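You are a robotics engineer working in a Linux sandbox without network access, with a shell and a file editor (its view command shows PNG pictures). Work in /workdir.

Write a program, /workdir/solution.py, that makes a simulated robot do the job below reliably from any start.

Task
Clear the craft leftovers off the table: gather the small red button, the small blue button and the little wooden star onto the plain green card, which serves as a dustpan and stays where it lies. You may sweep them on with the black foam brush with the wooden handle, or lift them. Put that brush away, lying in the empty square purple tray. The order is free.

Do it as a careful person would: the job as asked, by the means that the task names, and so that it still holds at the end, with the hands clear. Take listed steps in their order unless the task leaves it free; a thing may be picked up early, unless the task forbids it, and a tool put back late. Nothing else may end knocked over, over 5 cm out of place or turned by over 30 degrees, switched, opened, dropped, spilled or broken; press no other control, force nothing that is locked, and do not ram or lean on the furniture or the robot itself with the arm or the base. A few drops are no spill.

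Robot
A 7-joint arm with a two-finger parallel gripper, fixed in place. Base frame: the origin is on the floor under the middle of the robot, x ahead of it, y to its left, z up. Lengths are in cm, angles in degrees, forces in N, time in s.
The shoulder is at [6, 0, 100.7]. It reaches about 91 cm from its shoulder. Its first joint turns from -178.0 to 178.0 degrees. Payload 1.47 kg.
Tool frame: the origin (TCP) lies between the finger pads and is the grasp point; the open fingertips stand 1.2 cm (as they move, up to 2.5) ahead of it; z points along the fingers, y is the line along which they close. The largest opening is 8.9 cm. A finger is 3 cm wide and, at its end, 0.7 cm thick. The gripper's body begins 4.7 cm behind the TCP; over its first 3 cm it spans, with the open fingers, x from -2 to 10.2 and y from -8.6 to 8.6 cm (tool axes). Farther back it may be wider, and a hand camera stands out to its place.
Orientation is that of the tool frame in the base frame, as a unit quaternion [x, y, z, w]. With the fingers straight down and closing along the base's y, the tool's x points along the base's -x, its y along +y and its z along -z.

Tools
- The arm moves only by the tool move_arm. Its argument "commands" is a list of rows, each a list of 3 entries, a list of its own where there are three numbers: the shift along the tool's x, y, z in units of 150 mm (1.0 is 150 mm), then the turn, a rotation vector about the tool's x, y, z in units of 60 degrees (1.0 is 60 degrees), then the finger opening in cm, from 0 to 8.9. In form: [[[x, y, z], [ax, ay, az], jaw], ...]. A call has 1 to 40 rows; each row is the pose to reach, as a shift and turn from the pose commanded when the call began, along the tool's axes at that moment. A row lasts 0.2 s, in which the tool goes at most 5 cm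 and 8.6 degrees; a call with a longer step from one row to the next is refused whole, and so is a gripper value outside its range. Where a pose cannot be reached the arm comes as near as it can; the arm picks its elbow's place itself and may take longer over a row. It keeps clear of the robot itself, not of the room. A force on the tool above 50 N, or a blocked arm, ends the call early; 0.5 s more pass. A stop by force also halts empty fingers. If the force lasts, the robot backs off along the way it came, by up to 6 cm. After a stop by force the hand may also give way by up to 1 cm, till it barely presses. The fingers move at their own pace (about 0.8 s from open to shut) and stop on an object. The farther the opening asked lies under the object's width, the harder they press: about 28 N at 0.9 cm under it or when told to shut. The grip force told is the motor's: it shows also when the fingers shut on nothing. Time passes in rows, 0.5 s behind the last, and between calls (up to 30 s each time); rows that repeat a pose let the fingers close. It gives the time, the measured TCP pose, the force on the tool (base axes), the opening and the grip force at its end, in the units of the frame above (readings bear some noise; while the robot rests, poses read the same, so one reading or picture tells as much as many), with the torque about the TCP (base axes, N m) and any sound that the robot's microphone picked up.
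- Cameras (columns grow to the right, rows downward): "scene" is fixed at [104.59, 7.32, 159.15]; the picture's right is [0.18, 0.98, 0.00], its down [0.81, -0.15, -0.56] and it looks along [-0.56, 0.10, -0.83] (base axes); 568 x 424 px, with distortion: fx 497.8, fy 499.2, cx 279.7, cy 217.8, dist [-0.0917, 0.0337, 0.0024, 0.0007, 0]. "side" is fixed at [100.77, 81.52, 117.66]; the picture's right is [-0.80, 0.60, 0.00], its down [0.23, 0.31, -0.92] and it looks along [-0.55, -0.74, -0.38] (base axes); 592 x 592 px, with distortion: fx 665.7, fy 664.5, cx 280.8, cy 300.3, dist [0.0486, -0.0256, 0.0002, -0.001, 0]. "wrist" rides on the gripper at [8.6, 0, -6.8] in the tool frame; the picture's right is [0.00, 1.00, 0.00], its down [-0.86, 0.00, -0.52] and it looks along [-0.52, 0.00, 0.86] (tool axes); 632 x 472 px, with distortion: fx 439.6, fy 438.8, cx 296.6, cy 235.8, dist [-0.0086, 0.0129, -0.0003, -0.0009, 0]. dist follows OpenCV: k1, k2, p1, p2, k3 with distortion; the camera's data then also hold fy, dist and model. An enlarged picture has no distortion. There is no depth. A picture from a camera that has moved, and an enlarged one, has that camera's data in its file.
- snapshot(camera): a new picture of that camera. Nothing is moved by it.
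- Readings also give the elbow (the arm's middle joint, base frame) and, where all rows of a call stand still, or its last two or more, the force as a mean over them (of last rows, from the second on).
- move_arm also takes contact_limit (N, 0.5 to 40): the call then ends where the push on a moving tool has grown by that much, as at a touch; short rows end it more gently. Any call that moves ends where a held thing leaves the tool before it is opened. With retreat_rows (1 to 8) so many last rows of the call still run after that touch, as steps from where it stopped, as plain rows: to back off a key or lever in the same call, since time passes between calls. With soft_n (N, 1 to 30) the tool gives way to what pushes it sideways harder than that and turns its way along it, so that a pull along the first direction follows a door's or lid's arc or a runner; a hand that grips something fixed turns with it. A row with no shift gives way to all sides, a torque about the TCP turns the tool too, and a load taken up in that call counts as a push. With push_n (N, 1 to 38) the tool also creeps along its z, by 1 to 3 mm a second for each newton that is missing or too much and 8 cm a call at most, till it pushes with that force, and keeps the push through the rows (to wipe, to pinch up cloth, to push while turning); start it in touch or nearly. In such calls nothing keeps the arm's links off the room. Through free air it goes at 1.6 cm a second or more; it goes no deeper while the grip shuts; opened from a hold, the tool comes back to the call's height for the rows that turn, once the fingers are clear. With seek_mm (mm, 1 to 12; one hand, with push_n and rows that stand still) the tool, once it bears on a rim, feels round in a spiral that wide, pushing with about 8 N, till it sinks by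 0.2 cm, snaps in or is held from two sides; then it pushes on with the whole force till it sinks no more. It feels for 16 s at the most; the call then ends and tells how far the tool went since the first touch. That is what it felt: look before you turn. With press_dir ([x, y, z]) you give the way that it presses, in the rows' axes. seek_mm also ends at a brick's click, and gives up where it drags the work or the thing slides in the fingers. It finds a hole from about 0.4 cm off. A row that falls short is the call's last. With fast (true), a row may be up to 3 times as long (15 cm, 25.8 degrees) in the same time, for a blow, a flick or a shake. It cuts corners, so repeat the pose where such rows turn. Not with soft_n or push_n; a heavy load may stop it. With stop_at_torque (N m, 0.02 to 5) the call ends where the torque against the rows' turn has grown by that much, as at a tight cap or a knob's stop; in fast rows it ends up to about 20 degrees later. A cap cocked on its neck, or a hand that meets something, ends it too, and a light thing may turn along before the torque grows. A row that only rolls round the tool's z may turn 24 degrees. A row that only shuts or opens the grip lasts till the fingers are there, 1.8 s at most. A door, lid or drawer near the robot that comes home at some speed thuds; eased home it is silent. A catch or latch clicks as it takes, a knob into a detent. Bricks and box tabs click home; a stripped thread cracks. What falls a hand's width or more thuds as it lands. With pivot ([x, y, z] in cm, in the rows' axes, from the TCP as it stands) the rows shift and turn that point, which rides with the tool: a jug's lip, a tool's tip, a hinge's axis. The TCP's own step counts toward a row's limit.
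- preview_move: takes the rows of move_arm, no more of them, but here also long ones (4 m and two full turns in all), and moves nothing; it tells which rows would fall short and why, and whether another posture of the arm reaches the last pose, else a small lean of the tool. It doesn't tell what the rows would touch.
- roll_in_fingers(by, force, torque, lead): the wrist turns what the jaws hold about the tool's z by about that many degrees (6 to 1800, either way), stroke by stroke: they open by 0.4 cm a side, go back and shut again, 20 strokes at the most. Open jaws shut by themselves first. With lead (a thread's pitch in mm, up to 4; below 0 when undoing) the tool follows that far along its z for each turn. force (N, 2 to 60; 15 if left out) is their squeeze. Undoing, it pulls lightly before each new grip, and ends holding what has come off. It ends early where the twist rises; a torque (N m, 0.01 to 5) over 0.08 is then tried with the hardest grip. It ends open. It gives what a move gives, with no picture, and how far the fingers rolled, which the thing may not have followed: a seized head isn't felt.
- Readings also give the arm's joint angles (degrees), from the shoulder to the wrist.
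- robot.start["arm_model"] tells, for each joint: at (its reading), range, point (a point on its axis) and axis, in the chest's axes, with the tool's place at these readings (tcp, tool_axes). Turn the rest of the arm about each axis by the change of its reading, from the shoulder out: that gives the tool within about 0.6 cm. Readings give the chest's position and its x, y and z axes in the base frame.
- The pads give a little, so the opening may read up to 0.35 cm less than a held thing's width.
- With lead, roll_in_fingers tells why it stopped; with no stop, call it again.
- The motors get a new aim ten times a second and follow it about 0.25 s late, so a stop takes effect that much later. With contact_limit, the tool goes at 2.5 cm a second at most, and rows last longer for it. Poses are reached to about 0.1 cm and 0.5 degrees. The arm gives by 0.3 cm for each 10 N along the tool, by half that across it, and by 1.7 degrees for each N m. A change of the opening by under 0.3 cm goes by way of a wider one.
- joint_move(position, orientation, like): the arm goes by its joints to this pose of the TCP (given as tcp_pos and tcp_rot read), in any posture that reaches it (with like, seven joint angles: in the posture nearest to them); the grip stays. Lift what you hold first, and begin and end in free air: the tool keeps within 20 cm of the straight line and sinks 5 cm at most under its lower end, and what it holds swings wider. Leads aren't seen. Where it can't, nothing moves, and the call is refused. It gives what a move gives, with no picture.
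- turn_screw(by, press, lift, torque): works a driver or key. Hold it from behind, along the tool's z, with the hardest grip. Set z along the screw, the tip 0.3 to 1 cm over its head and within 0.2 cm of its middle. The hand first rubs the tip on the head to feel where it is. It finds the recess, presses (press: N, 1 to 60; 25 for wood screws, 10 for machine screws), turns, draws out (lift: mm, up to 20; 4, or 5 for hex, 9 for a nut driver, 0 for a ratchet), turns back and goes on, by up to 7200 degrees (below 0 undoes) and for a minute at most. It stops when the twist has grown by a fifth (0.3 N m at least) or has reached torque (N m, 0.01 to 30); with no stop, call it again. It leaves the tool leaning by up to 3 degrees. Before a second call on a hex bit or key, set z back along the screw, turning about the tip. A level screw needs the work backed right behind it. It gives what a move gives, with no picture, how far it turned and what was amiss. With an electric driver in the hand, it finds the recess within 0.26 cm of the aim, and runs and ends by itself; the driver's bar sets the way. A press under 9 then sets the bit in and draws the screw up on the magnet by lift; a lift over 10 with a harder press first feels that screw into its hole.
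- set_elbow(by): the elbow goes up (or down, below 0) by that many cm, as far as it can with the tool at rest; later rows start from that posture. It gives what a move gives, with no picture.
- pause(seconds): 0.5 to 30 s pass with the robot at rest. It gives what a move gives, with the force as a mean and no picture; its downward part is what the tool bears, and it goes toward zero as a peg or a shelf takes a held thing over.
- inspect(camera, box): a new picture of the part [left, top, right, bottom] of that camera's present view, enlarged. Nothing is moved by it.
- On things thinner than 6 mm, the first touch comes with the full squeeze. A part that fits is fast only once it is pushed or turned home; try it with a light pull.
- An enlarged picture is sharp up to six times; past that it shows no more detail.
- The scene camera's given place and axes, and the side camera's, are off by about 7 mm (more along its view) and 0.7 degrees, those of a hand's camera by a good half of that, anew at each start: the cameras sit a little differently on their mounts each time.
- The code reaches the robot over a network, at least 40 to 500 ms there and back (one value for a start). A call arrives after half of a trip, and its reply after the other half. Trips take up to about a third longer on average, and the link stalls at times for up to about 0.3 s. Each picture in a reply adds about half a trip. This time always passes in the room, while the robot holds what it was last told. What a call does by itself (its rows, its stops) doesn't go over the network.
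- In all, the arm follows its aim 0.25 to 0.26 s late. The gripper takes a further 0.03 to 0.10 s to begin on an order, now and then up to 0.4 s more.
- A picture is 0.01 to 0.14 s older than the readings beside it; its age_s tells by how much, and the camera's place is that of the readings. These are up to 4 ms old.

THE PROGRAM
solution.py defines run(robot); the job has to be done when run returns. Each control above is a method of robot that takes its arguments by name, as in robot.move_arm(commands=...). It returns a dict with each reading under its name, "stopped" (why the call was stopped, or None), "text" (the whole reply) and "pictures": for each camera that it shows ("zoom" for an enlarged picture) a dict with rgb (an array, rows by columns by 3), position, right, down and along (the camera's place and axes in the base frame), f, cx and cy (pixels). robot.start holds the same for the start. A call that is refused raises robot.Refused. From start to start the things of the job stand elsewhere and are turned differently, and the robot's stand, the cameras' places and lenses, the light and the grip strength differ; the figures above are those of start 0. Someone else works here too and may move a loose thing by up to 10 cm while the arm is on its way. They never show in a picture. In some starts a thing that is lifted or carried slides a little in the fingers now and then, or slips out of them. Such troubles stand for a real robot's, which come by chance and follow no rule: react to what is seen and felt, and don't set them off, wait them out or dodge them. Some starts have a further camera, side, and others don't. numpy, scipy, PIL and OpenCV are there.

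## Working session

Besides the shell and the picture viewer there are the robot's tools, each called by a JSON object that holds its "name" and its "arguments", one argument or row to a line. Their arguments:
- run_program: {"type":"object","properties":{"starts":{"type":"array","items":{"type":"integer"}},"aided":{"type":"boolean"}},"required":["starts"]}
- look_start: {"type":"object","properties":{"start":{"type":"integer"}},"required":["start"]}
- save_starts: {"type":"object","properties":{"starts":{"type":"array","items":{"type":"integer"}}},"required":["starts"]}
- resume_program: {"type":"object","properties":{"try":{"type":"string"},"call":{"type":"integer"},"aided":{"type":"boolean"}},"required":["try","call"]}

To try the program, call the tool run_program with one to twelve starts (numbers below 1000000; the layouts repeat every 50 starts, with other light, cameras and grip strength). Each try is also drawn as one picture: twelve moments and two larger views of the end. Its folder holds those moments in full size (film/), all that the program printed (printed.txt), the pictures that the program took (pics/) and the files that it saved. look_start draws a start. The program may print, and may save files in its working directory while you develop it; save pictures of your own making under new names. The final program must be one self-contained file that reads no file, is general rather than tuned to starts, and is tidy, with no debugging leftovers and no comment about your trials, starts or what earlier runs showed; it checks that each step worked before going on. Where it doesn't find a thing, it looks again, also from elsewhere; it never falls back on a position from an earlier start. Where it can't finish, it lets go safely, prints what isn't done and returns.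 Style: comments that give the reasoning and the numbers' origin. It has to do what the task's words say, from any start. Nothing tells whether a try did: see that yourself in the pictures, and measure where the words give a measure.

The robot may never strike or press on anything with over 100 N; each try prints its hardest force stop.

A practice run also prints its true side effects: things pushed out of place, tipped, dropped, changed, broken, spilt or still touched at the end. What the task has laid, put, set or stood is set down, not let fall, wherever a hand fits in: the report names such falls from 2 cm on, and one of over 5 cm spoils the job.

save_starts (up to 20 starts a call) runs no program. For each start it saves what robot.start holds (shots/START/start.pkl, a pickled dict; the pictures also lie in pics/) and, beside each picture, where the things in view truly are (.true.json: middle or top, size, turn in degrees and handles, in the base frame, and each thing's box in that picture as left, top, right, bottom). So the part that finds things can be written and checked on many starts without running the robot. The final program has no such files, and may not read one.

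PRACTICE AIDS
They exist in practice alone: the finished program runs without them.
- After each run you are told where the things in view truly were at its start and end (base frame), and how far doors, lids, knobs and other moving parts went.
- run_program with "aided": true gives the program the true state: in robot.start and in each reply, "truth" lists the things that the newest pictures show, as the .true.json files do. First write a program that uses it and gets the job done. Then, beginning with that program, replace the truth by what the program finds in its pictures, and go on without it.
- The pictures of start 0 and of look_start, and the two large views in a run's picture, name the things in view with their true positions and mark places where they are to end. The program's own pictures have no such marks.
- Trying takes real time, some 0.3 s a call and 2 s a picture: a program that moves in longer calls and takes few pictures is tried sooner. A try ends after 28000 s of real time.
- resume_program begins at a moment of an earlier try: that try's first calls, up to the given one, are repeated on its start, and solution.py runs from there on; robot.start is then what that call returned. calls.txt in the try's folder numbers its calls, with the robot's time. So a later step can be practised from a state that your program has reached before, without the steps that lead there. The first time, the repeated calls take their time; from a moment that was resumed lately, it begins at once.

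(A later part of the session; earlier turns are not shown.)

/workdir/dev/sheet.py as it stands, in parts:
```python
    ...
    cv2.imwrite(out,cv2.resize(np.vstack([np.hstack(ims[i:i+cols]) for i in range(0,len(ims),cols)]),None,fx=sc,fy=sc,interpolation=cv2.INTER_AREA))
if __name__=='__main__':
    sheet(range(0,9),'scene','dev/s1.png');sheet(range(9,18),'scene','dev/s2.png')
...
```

View /workdir/runs/002_start0/film.png

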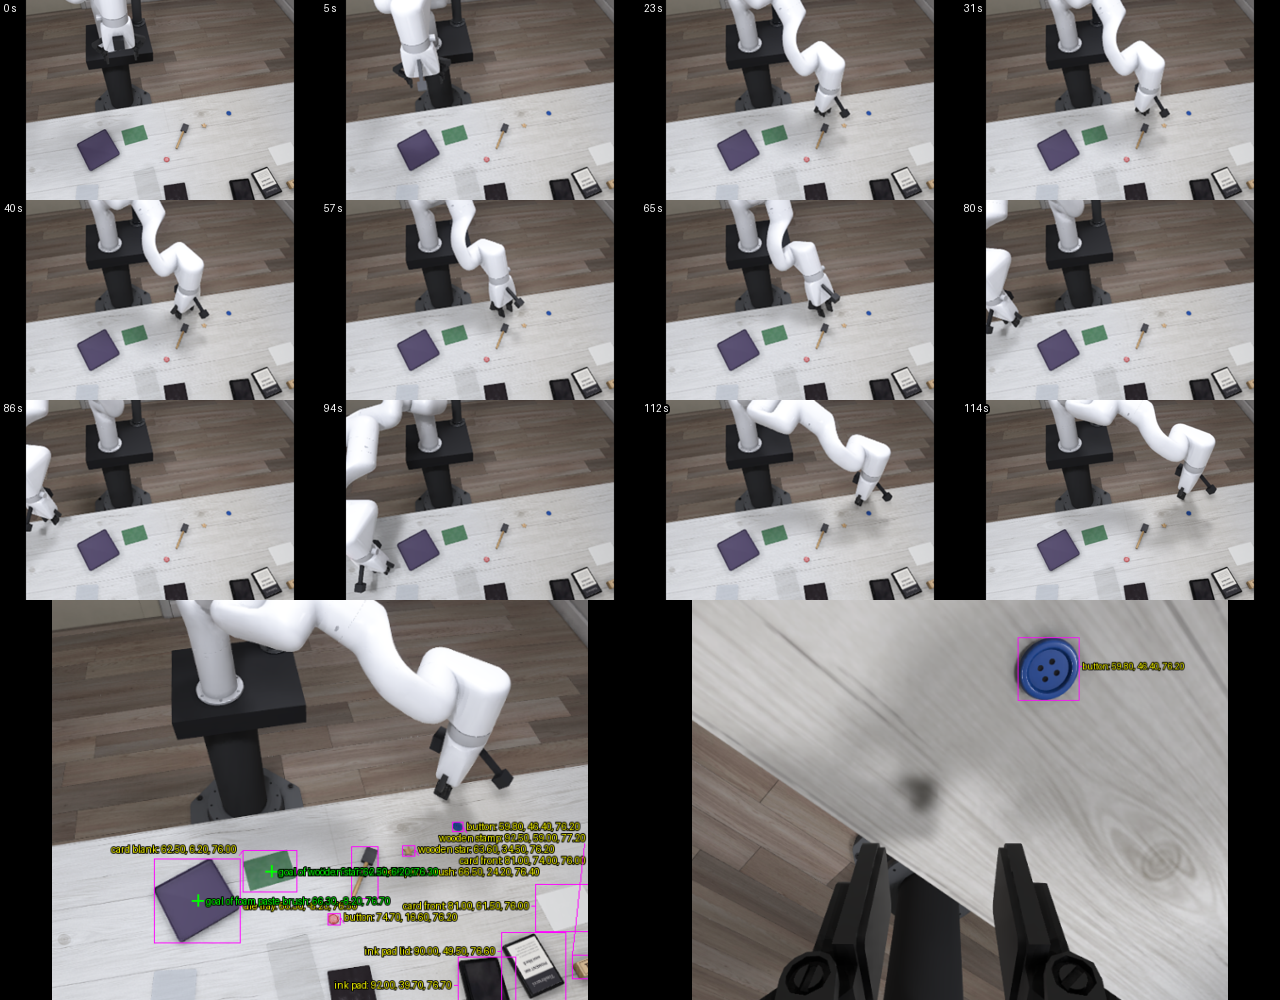

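```bash
cd /workdir; cat > dev/lib0.py <<'E'
import numpy as np, cv2, pickle, time
from scipy.spatial.transform import Rotation as Rot
np.set_printoptions(precision=2,suppress=True,linewidth=200)
def ori(xy,yaw=None,tilt=0):
    az=np.arctan2(xy[1],xy[0]-6)
    yaw=az if yaw is None else np.radians(yaw)
    return Rot.from_euler('z',yaw)*Rot.from_euler('y',-tilt,degrees=True)*Rot.from_euler('x',np.pi)
class A:
    def __init__(s,robot): s.r=robot; s.last=robot.start; s.jaw=8.9; s.log=[]
    @property
    def p(s): return np.array(s.last['tcp_pos'])
    @property
    def R(s): return Rot.from_quat(s.last['tcp_rot'])
    def jm(s,p,R,like):
        s.last=s.r.joint_move(position=list(p),orientation=list(R.as_quat()),like=like); s.cp=np.array(p,float); s.cR=R
    def go(s,p=None,R=None,jaw=None,step=4.0,hold=0,**k):
        p=s.cp if p is None else np.array(p,float); R=s.cR if R is None else R
        if jaw is not None: s.jaw=jaw
        d=s.cR.inv().apply(p-s.cp); w=(s.cR.inv()*R).as_rotvec(degrees=True)
        n=int(max(1,np.ceil(np.linalg.norm(d)/step),np.ceil(np.linalg.norm(w)/7.5)))
        rows=[[list(d*i/n/15),list(w*i/n/60),s.jaw] for i in list(range(1,n+1))+[n]*hold]
        s.last=s.r.move_arm(commands=rows,**k)
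        if s.last['stopped']:
            v=p-s.cp; t=np.dot(s.p-s.cp,v)/max(v@v,1e-9); s.cp=s.cp+t*v
        else: s.cp=p; s.cR=R
        return s.last
    def say(s,t):
        l=s.last; print(t,'t',l['clock'],l['tcp_pos'],'err',s.p-s.cp,(s.cR.inv()*s.R).as_rotvec(degrees=True),'F',l['contact_force'],'gap',l['finger_gap'],l['gripper_force'],np.round(l.get('joint angles')).astype(int),(l['stopped'] or '')[:50])
    def snap(s,tag):
        r=s.r.snapshot(camera='wrist'); s.log.append(dict(tag=tag,pic=r['pictures']['wrist'],truth=r.get('truth'),p=s.p,q=s.R.as_quat(),gap=s.last['finger_gap'])); return r
E
cat dev/lib0.py > solution.py; cat >> solution.py <<'E'
def reach(p,R):
    z=R.apply([0,0,1]); v=np.array(p)-24.7*z-[6,0,100.7]; a=v@z
    return np.hypot(a,np.linalg.norm(v-a*z)-7.6)
def gp(xy,R,zlow,tilt):
    t=np.radians(tilt); x=-np.clip(1.5-0.1/np.tan(max(t,1e-3)),0,1.5)
    g=R.apply([x,0,2.46]); return np.array([xy[0]-g[0],xy[1]-g[1],76+zlow+2.46*np.cos(t)+1.5*np.sin(t)])
def run(robot):
    a=A(robot); T={}
    a.jm([50,0,108],ori([50,0],tilt=20),[0,0,0,110,0,50,0]); a.say('jm')
    for az in (-38,0,38):
        xy=[6+50*np.cos(np.radians(az)),50*np.sin(np.radians(az))]
        a.go([*xy,108],ori(xy,tilt=25)); a.say('survey'); r=a.snap('survey')
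        for t in r['truth']['things'] if isinstance(r['truth'],dict) else r['truth']: T[(t['name'],round(t['centre'][0]),round(t['centre'][1]))]=t
    T=list(T.values()); g=lambda n:[t for t in T if t['name']==n]
    card=min(g('card blank'),key=lambda t:abs(t['centre'][1])); tray=g('die tray')[0]; br=g('foam paste brush')[0]
    c=np.array(card['centre'][:2]); az=np.degrees(np.arctan2(c[1],c[0]-6))
    for dy,h in((0,14),(-80,9),(80,9)):
        R=ori(c,az+dy); a.go(np.array([*c,76+h])-R.apply([3,0,0]),R); a.say('cal'); a.snap('cal')
    cy=np.radians(card['yaw']); u=np.array([np.cos(cy),np.sin(cy)]); v=np.array([-u[1],u[0]])
    slots=[c-2.7*v-1.3*u,c+2.7*v-1.3*u,c+1.3*u]
    for t,sl,ft in zip(g('button')+g('wooden star'),slots,(0,20,0)):
        xy=np.array(t['centre'][:2])
        for tilt in range(ft,45,2):
            R=ori(xy,tilt=tilt)
            if reach(gp(xy,R,5,tilt),R)<63: break
        a.go(a.cp+[0,0,3]); a.go(gp(xy,R,5,tilt),R,jaw=3.4); a.say(f'hover {t["name"]} {xy} tilt {tilt}'); a.snap('hover')
        a.go(gp(xy,R,0.8,tilt)); a.say(' low'); 
        a.go(gp(xy,R,-0.5,tilt),step=0.1,contact_limit=2.5); a.say(' touch'); a.snap('touch')
        a.go(a.cp+[0,0,0.08]); a.say(' up')
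        a.go(jaw=1.4,hold=3); a.say(' shut')
        a.go(gp(xy,R,2,tilt),step=1); a.say(' lift'); a.snap('held')
        R=ori(sl,tilt=tilt); f=R.apply([1,0,0])[:2]
        a.go(gp(c-4*f,R,3,tilt),R,step=3); a.say(' carry'); a.snap('heldcard')
        a.go(gp(sl,R,0.8,tilt)); a.say(f' over {sl}')
        a.go(gp(sl,R,-0.5,tilt),step=0.1,contact_limit=2.5); a.say(' touch')
        a.go(a.cp+[0,0,0.1]); a.go(jaw=3.0,hold=2); a.say(' open')
        a.go(a.cp+[0,0,7]); a.snap('placed')
    xy=np.array(br['centre'][:2]); az=np.degrees(np.arctan2(xy[1],xy[0]-6)); yaw=az+(br['yaw']-az+90)%180-90
    R=ori(xy,yaw); a.go(gp(xy-4*R.apply([1,0,0])[:2],R,10,0),R,jaw=2.2); a.say('brush'); a.snap('brush')
    a.go(gp(xy,R,1.3,0)); a.go(gp(xy,R,-0.5,0),step=0.1,contact_limit=2.5); a.say(' touch');a.snap('brushtouch')
    a.go(a.cp+[0,0,0.08]); a.go(jaw=0,hold=3); a.say(' shut'); a.go(gp(xy,R,2.5,0),step=1); a.say(' lift'); a.snap('brushheld')
    xy=np.array(tray['centre'][:2]); az=np.degrees(np.arctan2(xy[1],xy[0]-6)); yaw=az+(tray['yaw']+45-az+45)%90-45
    R=ori(xy,yaw); a.go(gp(xy-4*R.apply([1,0,0])[:2],R,3.5,0),R,step=3); a.say(' carry'); a.snap('heldtray')
    a.go(gp(xy,R,1.3,0)); a.go(gp(xy,R,-0.5,0),step=0.1,contact_limit=2.5); a.say(' touch')
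    a.go(a.cp+[0,0,0.1]); a.go(jaw=1.8,hold=2); a.go(a.cp+[0,0,3]);a.go(gp(xy-5*R.apply([1,0,0])[:2],R,14,0),jaw=8.9); a.snap('brushplaced')
    pickle.dump(a.log,open('log.pkl','wb'))
E
```

```text
(no output)
```

{"name": "run_program", "arguments": {
  "starts": [0],
  "aided": true
}}

```text
start 0: the program ran to its end; ended at 146 s after 85 calls; force stops 0; side effects: none; picture: runs/003_start0/film.png
truly, at the start (base frame, cm): button middle [59.8, 46.4, 76.2], turned -106.0 degrees; card blank middle [62.5, 6.2, 76.0], turned 7.0 degrees; button middle [74.7, 16.6, 76.2], turned 21.0 degrees; wooden star middle [63.6, 34.5, 76.2], turned 2.0 degrees; foam paste brush middle [66.5, 24.2, 76.4], turned -33.0 degrees; die tray middle [66.3, -8.2, 76.5], turned -67.0 degrees
truly, at the end (base frame, cm): button middle [61.4, 3.3, 76.2], turned -144.0 degrees; card blank middle [62.5, 6.2, 76.0], turned 7.0 degrees; button middle [60.8, 8.7, 76.2], turned 16.0 degrees; wooden star middle [63.8, 6.5, 76.2], turned -24.0 degrees; foam paste brush middle [66.3, -8.2, 76.8], turned -22.0 degrees; die tray middle [66.3, -8.2, 76.5], turned -67.0 degrees; frosted plastic shim middle [86.5, -13.5, 76.0], turned -97.0 degrees; cutting plate middle [84.5, 8.1, 76.1], turned -85.0 degrees; magnetic sheet middle [91.7, 17.0, 76.3], turned -93.0 degrees; cutting plate middle [91.7, 17.0, 76.1], turned -93.0 degrees; card blank middle [82.5, -39.5, 76.0], turned -86.0 degrees
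] 
hover wooden star [63.6 34.5] tilt 0 t 90.8 [63.42, 34.52, 83.43] err [-0.18  0.02 -0.03] [-0.14  0.08  0.07] F [-0.2, 0.4, 0.0] gap 3.38 0.0 [24 48 11 68 -9 64  5] 
 low t 93.0 [63.62, 34.46, 79.35] err [ 0.02 -0.04  0.09] [-0.06  0.22  0.07] F [0.1, -0.1, -0.3] gap 3.38 0.1 [ 24  52  10  70 -10  59   5] 
 touch t 96.1 [63.57, 34.46, 78.46] err [-0.03 -0.04  0.  ] [-0.06  0.22  0.07] F [-0.4, -0.3, 0.8] gap 3.38 0.3 [ 24  52  10  70 -10  58   5] stopped in row 11: the force on the tool changed b
 up t 98.0 [63.58, 34.34, 78.49] err [-0.02 -0.16 -0.05] [-0.06  0.22  0.07] F [1.0, -0.1, -0.3] gap 3.38 0.1 [ 24  52  10  70 -10  58   5] 
 shut t 100.2 [63.56, 34.35, 78.61] err [-0.04 -0.15  0.07] [-0.06  0.22  0.07] F [-0.1, 0.1, -0.7] gap 2.31 23.3 [ 24  52  10  70 -10  58   5] 
 lift t 101.6 [63.59, 34.39, 80.32] err [-0.01 -0.11 -0.14] [-0.03  0.11  0.07] F [0.5, -0.3, -0.8] gap 2.31 23.5 [24 51 10 70 -9 60  5] 
 carry t 105.4 [58.39, 5.69, 81.66] err [-0.13 -0.07  0.2 ] [ 0.23  0.01 -0.26] F [-0.2, -0.2, 0.5] gap 2.31 23.3 [  3  22   4 114  -2  44   1] 
 over [63.79  6.36] t 107.5 [63.67, 6.31, 79.27] err [-0.12 -0.05  0.01] [ 0.11  0.01 -0.14] F [0.2, -0.4, 0.6] gap 2.31 23.5 [  4  33   3 101  -2  46   1] 
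 touch t 110.2 [63.74, 6.28, 78.63] err [-0.05 -0.08  0.  ] [ 0.12 -0.11 -0.14] F [-0.4, -0.5, 1.0] gap 2.31 23.6 [  4  34   3 101  -2  45   1] stopped in row 9: the force on the tool changed by
 open t 113.3 [63.78, 6.29, 78.72] err [-0.01 -0.07 -0.01] [ 0.11  0.01 -0.14] F [-0.2, 0.4, 0.0] gap 3.02 0.0 [  4  34   3 101  -2  45   1] 
brush t 117.9 [63.42, 26.47, 88.52] err [0.27 0.09 0.06] [-0.22  0.07 -0.12] F [0.2, 1.1, -0.5] gap 2.23 0.1 [24 36  0 80  0 64 58] 
 touch t 124.7 [66.51, 24.19, 78.52] err [ 0.01 -0.01  0.  ] [-0.22  0.07 -0.23] F [-0.4, 0.5, 0.7] gap 2.23 0.1 [22 48  0 78  0 55 55] stopped in row 17: the force on the tool changed b
 shut t 128.8 [66.5, 24.17, 78.64] err [ 0.   -0.03  0.04] [-0.22  0.07 -0.23] F [-0.2, -0.1, 0.1] gap 0.85 27.3 [22 48  0 78  0 55 55] 
 lift t 130.4 [66.46, 24.16, 80.94] err [-0.04 -0.04 -0.02] [-0.22  0.07 -0.23] F [-0.3, -0.5, -0.1] gap 0.85 27.8 [22 45  0 77  0 58 55] 
 carry t 134.2 [62.69, -6.75, 82.04] err [ 0.1  -0.05  0.08] [ 0.23 -0.04  0.15] F [-1.0, -0.1, -0.4] gap 0.85 28.0 [ -4  29  -3 103   2  48  14] 
 touch t 139.3 [66.31, -8.23, 79.02] err [ 0.01 -0.03  0.  ] [ 0.11 -0.02  0.26] F [-0.3, -0.1, 0.0] gap 0.85 27.7 [-5 39 -3 92  2 49 13] stopped in row 10: the force on the tool changed b
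```

```bash
cd /workdir; d=$(ls -d runs/* | tail -1); ls $d; cut -c1-215 $d/printed.txt
```

```text
calls.txt
film
film.png
log.pkl
pics
printed.txt
solution.py
jm t 3.7 [50.05, -0.01, 107.96] err [ 0.05 -0.01 -0.04] [-0.02  0.04  0.11] F [0.0, -0.3, 0.2] gap 8.89 0.1 [  0 -23   0 128   0  55   0] 
survey t 6.4 [45.27, -30.75, 108.06] err [-0.13  0.03  0.06] [-0.07  0.05  0.12] F [0.6, -0.4, 0.3] gap 8.89 0.1 [-19 -16 -17 123  -7  47   5] 
survey t 9.9 [55.98, -0.04, 108.08] err [-0.02 -0.04  0.08] [ 0.05 -0.04 -0.22] F [0.2, -0.3, -0.1] gap 8.89 0.1 [  0 -15   0 122   0  47   0] 
survey t 13.3 [45.39, 31.01, 108.09] err [-0.01  0.23  0.09] [-0.24 -0.18 -0.04] F [0.7, 0.1, 0.1] gap 8.89 0.1 [ 20 -15  17 122   6  48  -4] 
cal t 16.8 [59.54, 5.88, 90.12] err [0.02 0.01 0.12] [ 0.11  0.01 -0.05] F [0.3, -1.4, -0.4] gap 8.89 0.0 [  4  17   2 107  -1  56   0] 
cal t 20.8 [61.68, 9.04, 85.01] err [ 0.02 -0.04  0.01] [-0.14 -0.18  0.  ] F [0.6, 0.3, -0.6] gap 8.89 0.1 [ 16  26  -8 103   5  52  80] 
cal t 26.9 [62.24, 3.17, 85.02] err [-0.06 -0.04  0.02] [-0.09 -0.24 -0.01] F [0.1, -0.1, 0.2] gap 8.89 0.1 [-11  26  16 104  -9  52 -77] 
hover button [59.8 46.4] tilt 2 t 32.3 [59.69, 46.34, 83.5] err [-0.04 -0.   -0.01] [-0.03  0.07 -0.08] F [-1.4, 0.6, -0.5] gap 3.44 0.1 [ 35  58  12  52 -11  69   4] 
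 low t 34.4 [59.76, 46.3, 79.19] err [ 0.03 -0.04 -0.12] [-0.03  0.07 -0.08] F [1.2, 0.0, -0.6] gap 3.44 0.0 [ 35  61  12  54 -11  64   4] 
 touch t 37.6 [59.79, 46.35, 78.5] err [0.06 0.01 0.  ] [-0.07  0.17 -0.08] F [-0.3, -1.2, 0.7] gap 3.44 0.1 [ 35  62  12  54 -12  63   4] stopped in row 11: the force on the tool changed b
 up t 39.5 [59.78, 46.36, 78.62] err [0.05 0.02 0.04] [-0.07  0.17 -0.08] F [0.9, -0.2, 0.1] gap 3.44 0.0 [ 35  61  12  54 -12  63   4] 
 shut t 41.7 [59.78, 46.36, 78.61] err [0.05 0.02 0.03] [-0.07  0.17 -0.08] F [-0.3, 0.1, -0.3] gap 2.23 16.8 [ 35  61  12  54 -12  63   4] 
 lift t 43.1 [59.68, 46.38, 80.52] err [-0.05  0.04  0.01] [-0.07  0.17 -0.08] F [0.4, 0.3, -0.1] gap 2.23 16.7 [ 35  60  12  54 -11  65   4] 
 carry t 47.6 [58.33, 5.94, 81.53] err [-0.09 -0.01  0.02] [-0.06  0.06  0.14] F [0.0, 0.0, 0.2] gap 2.23 17.0 [  5  21   2 117  -1  40   4] 
 over [61.54  3.36] t 49.8 [61.42, 3.4, 79.23] err [-0.03  0.04 -0.08] [-0.06  0.06  0.14] F [-0.4, 0.5, 0.4] gap 2.23 16.5 [  3  28   1 110  -1  40   1] 
 touch t 52.6 [61.51, 3.32, 78.65] err [ 0.06 -0.04  0.  ] [-0.18  0.06  0.14] F [0.1, -0.5, 0.3] gap 2.23 16.8 [  3  29   1 110  -1  39   1] stopped in row 9: the force on the tool changed by
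 open t 55.7 [61.42, 3.34, 78.77] err [-0.03 -0.02  0.02] [-0.18  0.06  0.14] F [0.5, -1.0, 0.1] gap 2.93 0.0 [  3  29   1 110  -1  39   1] 
hover button [74.7 16.6] tilt 20 t 61.7 [74.99, 16.48, 84.01] err [-0.01 -0.19  0.19] [ 0.19 -0.14 -0.03] F [0.0, -0.1, -0.1] gap 3.35 0.1 [10 42  4 85 -4 33  2] 
 low t 64.6 [74.93, 16.54, 79.73] err [-0.07 -0.13  0.11] [ 0.09 -0.05 -0.16] F [1.0, -0.8, 0.8] gap 3.35 0.1 [11 46  3 86 -4 28  2] 
 touch t 68.0 [75.0, 16.68, 78.81] err [-0.    0.01  0.  ] [-0.04 -0.06 -0.07] F [-0.4, 0.8, 0.6] gap 3.35 0.1 [11 47  3 86 -4 27  3] stopped in row 12: the force on the tool changed b
 up t 70.0 [75.0, 16.68, 78.81] err [-0.    0.01 -0.08] [ 0.05  0.07 -0.05] F [0.2, 0.4, 0.0] gap 3.35 0.0 [11 47  3 86 -4 27  3] 
 shut t 72.1 [75.01, 16.65, 78.95] err [ 0.01 -0.02  0.06] [ 0.05  0.07 -0.05] F [-0.2, -0.5, 2.3] gap 2.17 16.5 [11 47  3 86 -4 27  3] 
 lift t 73.5 [74.91, 16.67, 80.83] err [-0.09 -0.    0.01] [ 0.07 -0.05 -0.05] F [-1.0, 0.0, -0.9] gap 2.17 16.9 [11 45  4 86 -4 29  3] 
 carry t 76.6 [59.02, 5.57, 81.95] err [-0.07 -0.09  0.13] [ 0.26  0.25 -0.02] F [-0.1, 0.1, 0.2] gap 2.17 16.8 [  0  16   6 132   0  12  -4] 
 over [60.88  8.72] t 78.9 [61.02, 8.75, 79.59] err [-0.17 -0.02 -0.03] [ 0.26  0.25 -0.02] F [0.8, -0.3, -0.8] gap 2.17 17.2 [  6  22   3 127  -3  10   2] 
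 touch t 81.9 [61.18, 8.72, 78.97] err [-0.01 -0.05  0.  ] [ 0.15  0.11 -0.03] F [-0.2, 0.0, -0.6] gap 2.17 17.1 [  6  24   3 127  -3  10   2] stopped in row 10: the force on the tool changed b
 open t 84.9 [61.08, 8.73, 79.07] err [-0.11 -0.04  0.  ] [ 0.15  0.11 -0.03] F [-0.3, -1.2, 0.0] gap 2.96 0.1 [  6  23   3 127  -3  10   2] 
hover wooden star [63.6 34.5] tilt 0 t 90.8 [63.42, 34.52, 83.43] err [-0.18  0.02 -0.03] [-0.14  0.08  0.07] F [-0.2, 0.4, 0.0] gap 3.38 0.0 [24 48 11 68 -9 64  5] 
 low t 93.0 [63.62, 34.46, 79.35] err [ 0.02 -0.04  0.09] [-0.06  0.22  0.07] F [0.1, -0.1, -0.3] gap 3.38 0.1 [ 24  52  10  70 -10  59   5] 
 touch t 96.1 [63.57, 34.46, 78.46] err [-0.03 -0.04  0.  ] [-0.06  0.22  0.07] F [-0.4, -0.3, 0.8] gap 3.38 0.3 [ 24  52  10  70 -10  58   5] stopped in row 11: the force on the tool changed b
 up t 98.0 [63.58, 34.34, 78.49] err [-0.02 -0.16 -0.05] [-0.06  0.22  0.07] F [1.0, -0.1, -0.3] gap 3.38 0.1 [ 24  52  10  70 -10  58   5] 
 shut t 100.2 [63.56, 34.35, 78.61] err [-0.04 -0.15  0.07] [-0.06  0.22  0.07] F [-0.1, 0.1, -0.7] gap 2.31 23.3 [ 24  52  10  70 -10  58   5] 
 lift t 101.6 [63.59, 34.39, 80.32] err [-0.01 -0.11 -0.14] [-0.03  0.11  0.07] F [0.5, -0.3, -0.8] gap 2.31 23.5 [24 51 10 70 -9 60  5] 
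 carry t 105.4 [58.39, 5.69, 81.66] err [-0.13 -0.07  0.2 ] [ 0.23  0.01 -0.26] F [-0.2, -0.2, 0.5] gap 2.31 23.3 [  3  22   4 114  -2  44   1] 
 over [63.79  6.36] t 107.5 [63.67, 6.31, 79.27] err [-0.12 -0.05  0.01] [ 0.11  0.01 -0.14] F [0.2, -0.4, 0.6] gap 2.31 23.5 [  4  33   3 101  -2  46   1] 
 touch t 110.2 [63.74, 6.28, 78.63] err [-0.05 -0.08  0.  ] [ 0.12 -0.11 -0.14] F [-0.4, -0.5, 1.0] gap 2.31 23.6 [  4  34   3 101  -2  45   1] stopped in row 9: the force on the tool changed by
 open t 113.3 [63.78, 6.29, 78.72] err [-0.01 -0.07 -0.01] [ 0.11  0.01 -0.14] F [-0.2, 0.4, 0.0] gap 3.02 0.0 [  4  34   3 101  -2  45   1] 
brush t 117.9 [63.42, 26.47, 88.52] err [0.27 0.09 0.06] [-0.22  0.07 -0.12] F [0.2, 1.1, -0.5] gap 2.23 0.1 [24 36  0 80  0 64 58] 
 touch t 124.7 [66.51, 24.19, 78.52] err [ 0.01 -0.01  0.  ] [-0.22  0.07 -0.23] F [-0.4, 0.5, 0.7] gap 2.23 0.1 [22 48  0 78  0 55 55] stopped in row 17: the force on the tool changed b
 shut t 128.8 [66.5, 24.17, 78.64] err [ 0.   -0.03  0.04] [-0.22  0.07 -0.23] F [-0.2, -0.1, 0.1] gap 0.85 27.3 [22 48  0 78  0 55 55] 
 lift t 130.4 [66.46, 24.16, 80.94] err [-0.04 -0.04 -0.02] [-0.22  0.07 -0.23] F [-0.3, -0.5, -0.1] gap 0.85 27.8 [22 45  0 77  0 58 55] 
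 carry t 134.2 [62.69, -6.75, 82.04] err [ 0.1  -0.05  0.08] [ 0.23 -0.04  0.15] F [-1.0, -0.1, -0.4] gap 0.85 28.0 [ -4  29  -3 103   2  48  14] 
 touch t 139.3 [66.31, -8.23, 79.02] err [ 0.01 -0.03  0.  ] [ 0.11 -0.02  0.26] F [-0.3, -0.1, 0.0] gap 0.85 27.7 [-5 39 -3 92  2 49 13] stopped in row 10: the force on the tool changed b
```

```bash
cd /workdir; cat > dev/logsheet.py <<'E'
import pickle,sys,cv2,numpy as np
def tile(ims,out,cols=5,w=380):
    h=int(w*0.75); o=[]
    for t,im in ims:
        c=np.zeros((h,w,3),np.uint8); f=min(w/im.shape[1],h/im.shape[0]); im=cv2.resize(im,None,fx=f,fy=f,interpolation=cv2.INTER_AREA)[:h,:w]
        c[:im.shape[0],:im.shape[1]]=im[:,:,::-1]; cv2.putText(c,str(t),(4,16),0,0.5,(0,255,255),1); o.append(c)
    while len(o)%cols: o.append(np.zeros_like(o[0]))
    cv2.imwrite(out,np.vstack([np.hstack(o[i:i+cols]) for i in range(0,len(o),cols)]))
if __name__=='__main__':
    L=pickle.load(open(sys.argv[1],'rb'))
    tile([(f"{i} {l['tag']}",l['pic']['rgb']) for i,l in enumerate(L)],'dev/o.png')
E
python3 dev/logsheet.py runs/003_start0/log.pkl
```

```text
(no output)
```

View /workdir/dev/o.png

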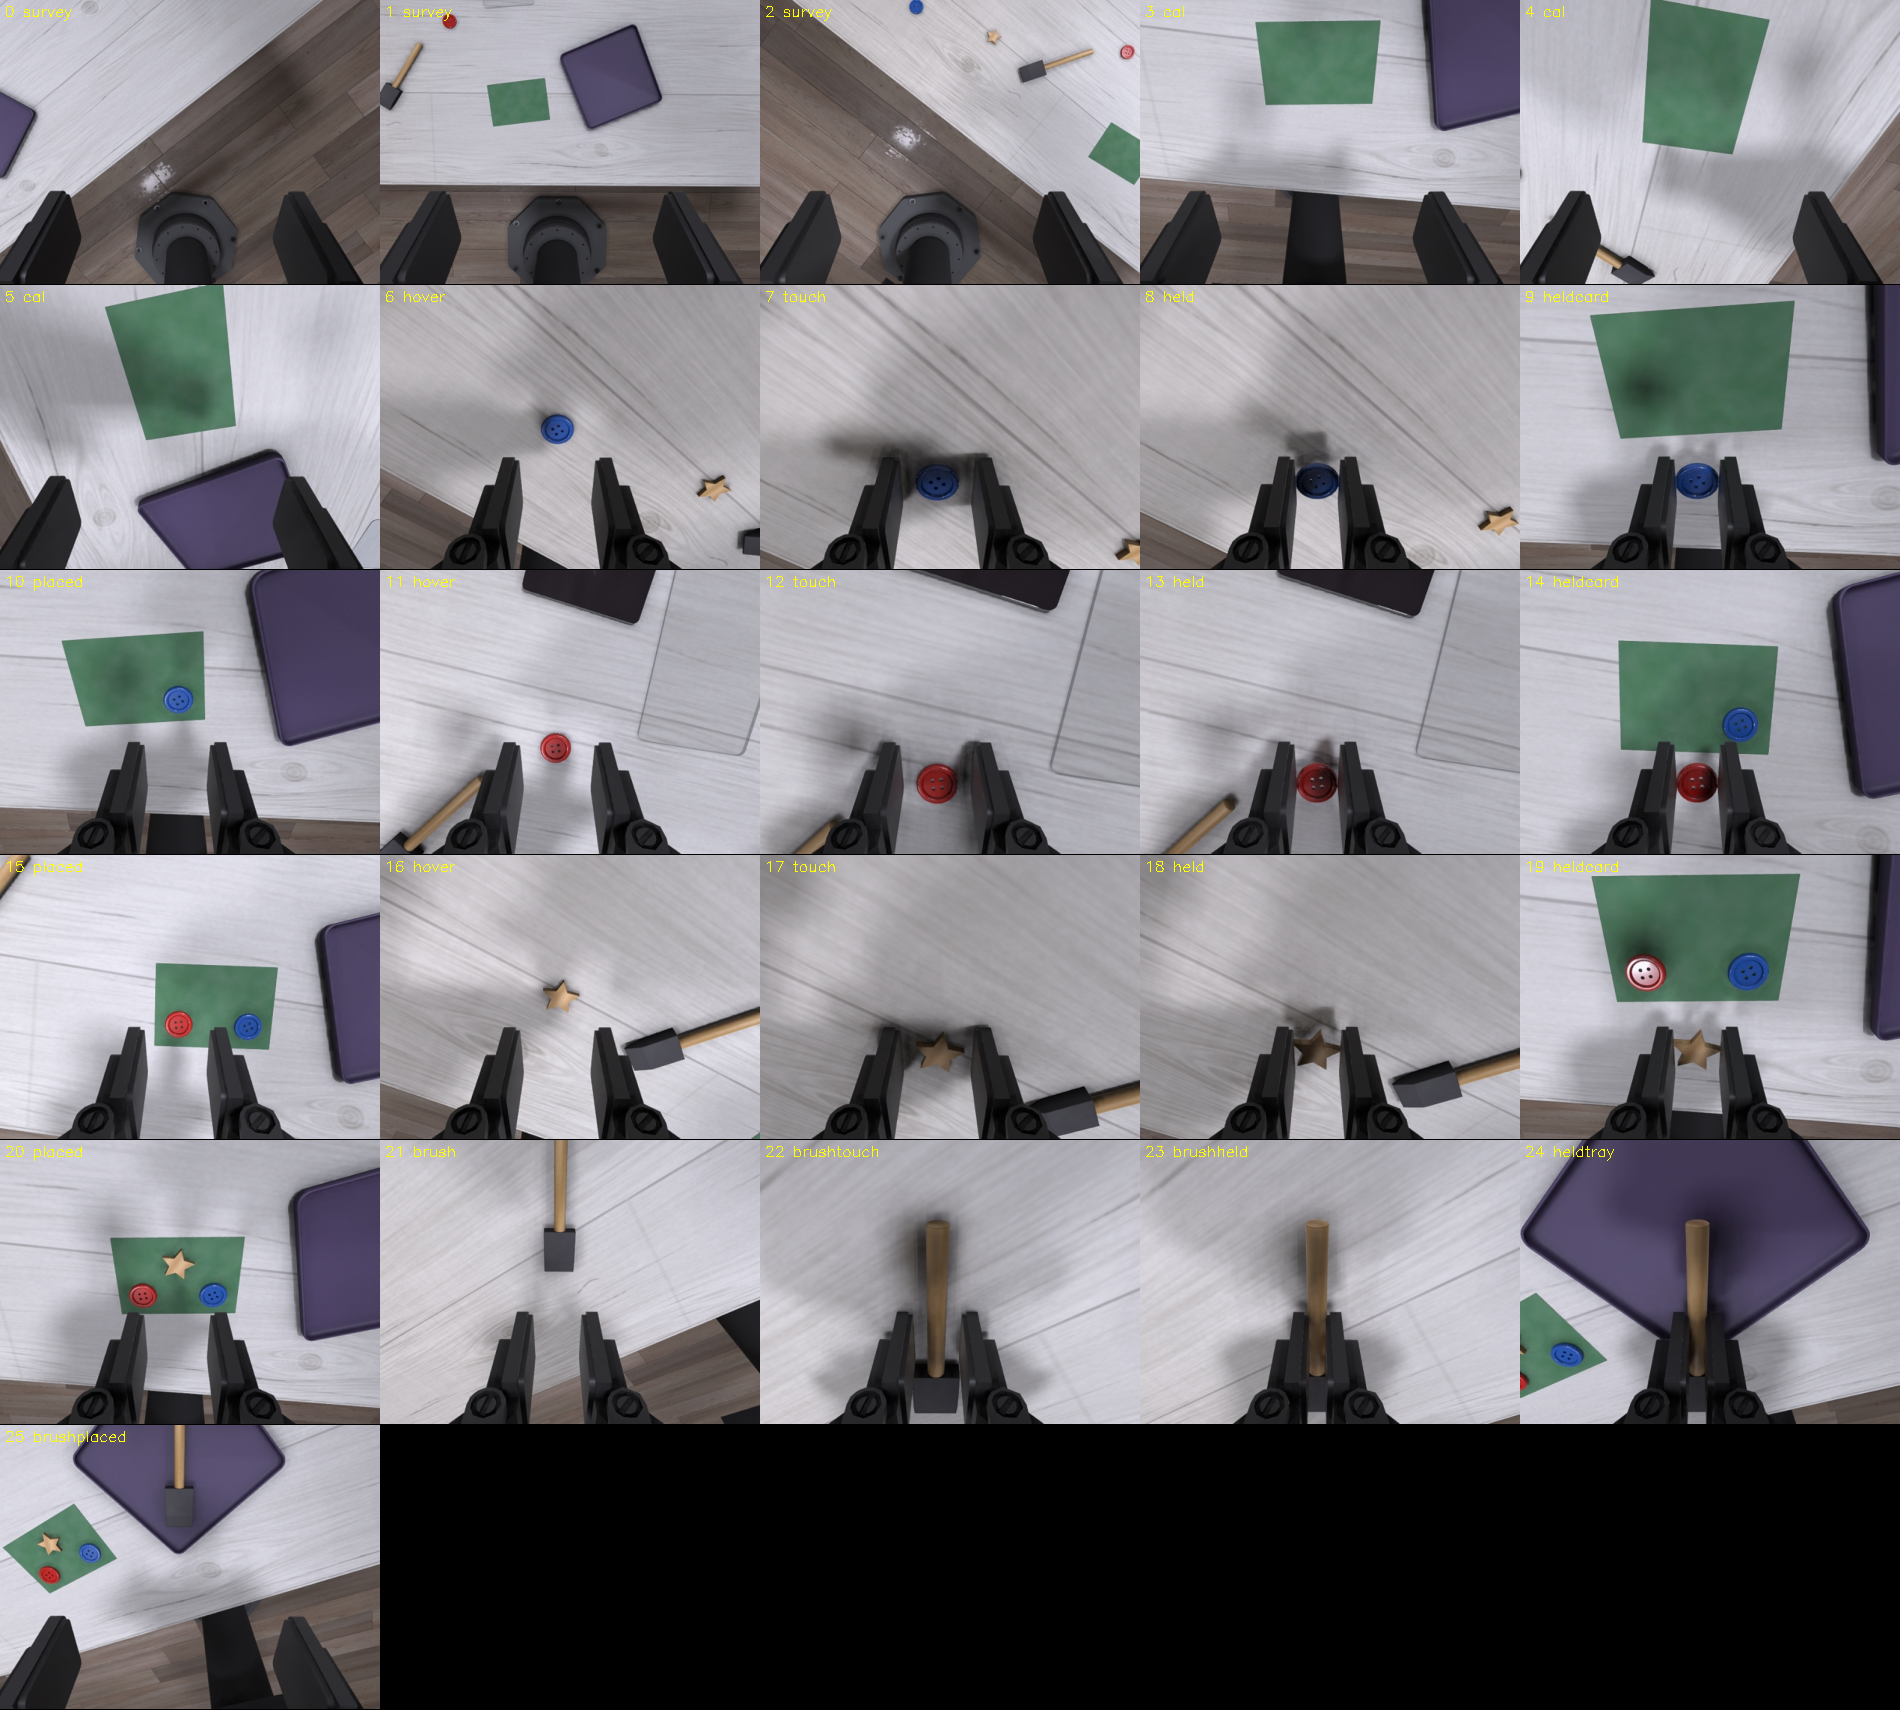

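{"name": "save_starts", "arguments": {
  "starts": [50,51,52,53,54,55,56,57,58,59,60,61,62,63,64,65,66,67,68,69]
}}

```text
shots/50: start.pkl, pics/000_scene.true.json, pics/000_wrist.true.json, pics/000_side.true.json
shots/51: start.pkl, pics/000_scene.true.json, pics/000_wrist.true.json, pics/000_side.true.json
shots/52: start.pkl, pics/000_scene.true.json, pics/000_wrist.true.json, pics/000_side.true.json
shots/53: start.pkl, pics/000_scene.true.json, pics/000_wrist.true.json, pics/000_side.true.json
shots/54: start.pkl, pics/000_scene.true.json, pics/000_wrist.true.json, pics/000_side.true.json
shots/55: start.pkl, pics/000_scene.true.json, pics/000_wrist.true.json, pics/000_side.true.json
shots/56: start.pkl, pics/000_scene.true.json, pics/000_wrist.true.json, pics/000_side.true.json
shots/57: start.pkl, pics/000_scene.true.json, pics/000_wrist.true.json, pics/000_side.true.json
shots/58: start.pkl, pics/000_scene.true.json, pics/000_wrist.true.json, pics/000_side.true.json
shots/59: start.pkl, pics/000_scene.true.json, pics/000_wrist.true.json, pics/000_side.true.json
shots/60: start.pkl, pics/000_scene.true.json, pics/000_wrist.true.json, pics/000_side.true.json
shots/61: start.pkl, pics/000_scene.true.json, pics/000_wrist.true.json, pics/000_side.true.json
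shots/62: start.pkl, pics/000_scene.true.json, pics/000_wrist.true.json, pics/000_side.true.json
shots/63: start.pkl, pics/000_scene.true.json, pics/000_wrist.true.json, pics/000_side.true.json
shots/64: start.pkl, pics/000_scene.true.json, pics/000_wrist.true.json, pics/000_side.true.json
shots/65: start.pkl, pics/000_scene.true.json, pics/000_wrist.true.json, pics/000_side.true.json
shots/66: start.pkl, pics/000_scene.true.json, pics/000_wrist.true.json, pics/000_side.true.json
shots/67: start.pkl, pics/000_scene.true.json, pics/000_wrist.true.json, pics/000_side.true.json
shots/68: start.pkl, pics/000_scene.true.json, pics/000_wrist.true.json, pics/000_side.true.json
shots/69: start.pkl, pics/000_scene.true.json, pics/000_wrist.true.json, pics/000_side.true.json
```

{"name": "save_starts", "arguments": {
  "starts": [100,101,102,103,104,105,106,107,108,109,110,111,112,113,114,115,116,117,118,119]
}}

```text
shots/100: start.pkl, pics/000_scene.true.json, pics/000_wrist.true.json, pics/000_side.true.json
shots/101: start.pkl, pics/000_scene.true.json, pics/000_wrist.true.json, pics/000_side.true.json
shots/102: start.pkl, pics/000_scene.true.json, pics/000_wrist.true.json, pics/000_side.true.json
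shots/103: start.pkl, pics/000_scene.true.json, pics/000_wrist.true.json, pics/000_side.true.json
shots/104: start.pkl, pics/000_scene.true.json, pics/000_wrist.true.json, pics/000_side.true.json
shots/105: start.pkl, pics/000_scene.true.json, pics/000_wrist.true.json, pics/000_side.true.json
shots/106: start.pkl, pics/000_scene.true.json, pics/000_wrist.true.json, pics/000_side.true.json
shots/107: start.pkl, pics/000_scene.true.json, pics/000_wrist.true.json, pics/000_side.true.json
shots/108: start.pkl, pics/000_scene.true.json, pics/000_wrist.true.json, pics/000_side.true.json
shots/109: start.pkl, pics/000_scene.true.json, pics/000_wrist.true.json, pics/000_side.true.json
shots/110: start.pkl, pics/000_scene.true.json, pics/000_wrist.true.json, pics/000_side.true.json
shots/111: start.pkl, pics/000_scene.true.json, pics/000_wrist.true.json, pics/000_side.true.json
shots/112: start.pkl, pics/000_scene.true.json, pics/000_wrist.true.json, pics/000_side.true.json
shots/113: start.pkl, pics/000_scene.true.json, pics/000_wrist.true.json, pics/000_side.true.json
shots/114: start.pkl, pics/000_scene.true.json, pics/000_wrist.true.json, pics/000_side.true.json
shots/115: start.pkl, pics/000_scene.true.json, pics/000_wrist.true.json, pics/000_side.true.json
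shots/116: start.pkl, pics/000_scene.true.json, pics/000_wrist.true.json, pics/000_side.true.json
shots/117: start.pkl, pics/000_scene.true.json, pics/000_wrist.true.json, pics/000_side.true.json
shots/118: start.pkl, pics/000_scene.true.json, pics/000_wrist.true.json, pics/000_side.true.json
shots/119: start.pkl, pics/000_scene.true.json, pics/000_wrist.true.json, pics/000_side.true.json
```

```bash
cd /workdir; cat > dev/col.py <<'E'
import pickle,json,glob,numpy as np,cv2
np.set_printoptions(precision=2,suppress=True,linewidth=200)
def proj(p,P):
    d=np.asarray(P,float)-p['position']; c=np.stack([d@p['right'],d@p['down'],d@p['along']],-1)
    K=np.array([[p['f'],0,p['cx']],[0,p['fy'],p['cy']],[0,0,1]])
    return cv2.projectPoints(c.reshape(-1,3),np.zeros(3),np.zeros(3),K,np.array(p['dist']))[0].reshape(-1,2)
S={}; W=[]; ims=[]
for s in sorted(int(x.split('/')[1]) for x in glob.glob('shots/*')):
    d=pickle.load(open(f'shots/{s}/start.pkl','rb')); p=d['pictures']['wrist']
    im=cv2.GaussianBlur(p['rgb'].astype(np.float32),(0,0),0.8); L=im.mean(2); lo,hi=np.percentile(L,[75,95]); w=np.median(im[(L>=lo)&(L<=hi)],0); W.append(w)
    n=im/w; f=np.dstack([np.log((n[...,0]+.03)/(n[...,1]+.03)),np.log((n[...,2]+.03)/(n[...,1]+.03)),n.mean(2)])
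    for t in json.load(open(f'shots/{s}/pics/000_wrist.true.json'))['things']:
        b=t['box']; c=np.array(t['centre']); u=proj(p,[c])[0]; off=np.array([(b[0]+b[2])/2,(b[1]+b[3])/2])-u
        if np.abs(off).max()>14: continue
        a=np.radians(t['yaw']); e=np.array([np.cos(a),np.sin(a),0])
        pts={'button':{'button':c},'wooden star':{'star':c},'card blank':{'card':c},'die tray':{'tray':c},'foam paste brush':{'foam':c-4*e,'handle':c+2*e}}.get(t['name'],{})
        for k,q in pts.items():
            u=np.round(proj(p,[q])[0]+off).astype(int)
            if not(5<u[0]<626 and 5<u[1]<466) or (u[1]>290 and not 150<u[0]<440): continue
            r=1 if k in('handle','star') else 4
            v=np.median(f[u[1]-r:u[1]+r+1,u[0]-r:u[0]+r+1].reshape(-1,3),0)
            if k=='button': k='red' if v[0]>0 else 'blue'
            if k=='card' and v[0]>0: continue
            S.setdefault(k,[]).append(v)
            if k in('red','blue','star'): ims.append(cv2.resize(cv2.getRectSubPix(p['rgb'],(48,48),(float(u[0]),float(u[1]))),None,fx=2,fy=2)[:,:,::-1])
    fl=f[5:40,200:450].reshape(-1,3); v=np.median(fl,0)
    if v[2]<0.7: S.setdefault('floor',[]).append(v)
    m=(f[...,2]>0.75); S.setdefault('table1',[]).append(np.percentile(f[m],3,0)); S.setdefault('table99',[]).append(np.percentile(f[m],97,0))
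for k,v in S.items(): print(k,len(v),*np.percentile(v,[0,10,50,90,100],0).T)
print(np.percentile(W,[0,10,50,90,100],0).T)
while len(ims)%14: ims.append(ims[0]*0)
cv2.imwrite('dev/o.png',np.vstack([np.hstack(ims[i:i+14]) for i in range(0,len(ims),14)]))
print([s for s in glob.glob('shots/*') if not glob.glob(s+'/pics/*side.png')])
E
python3 dev/col.py
```

```text
Traceback (most recent call last):
  File "/workdir/dev/col.py", line 13, in <module>
    b=t['box']; c=np.array(t['centre']); u=proj(p,[c])[0]; off=np.array([(b[0]+b[2])/2,(b[1]+b[3])/2])-u
      ~^^^^^^^
KeyError: 'box'
```

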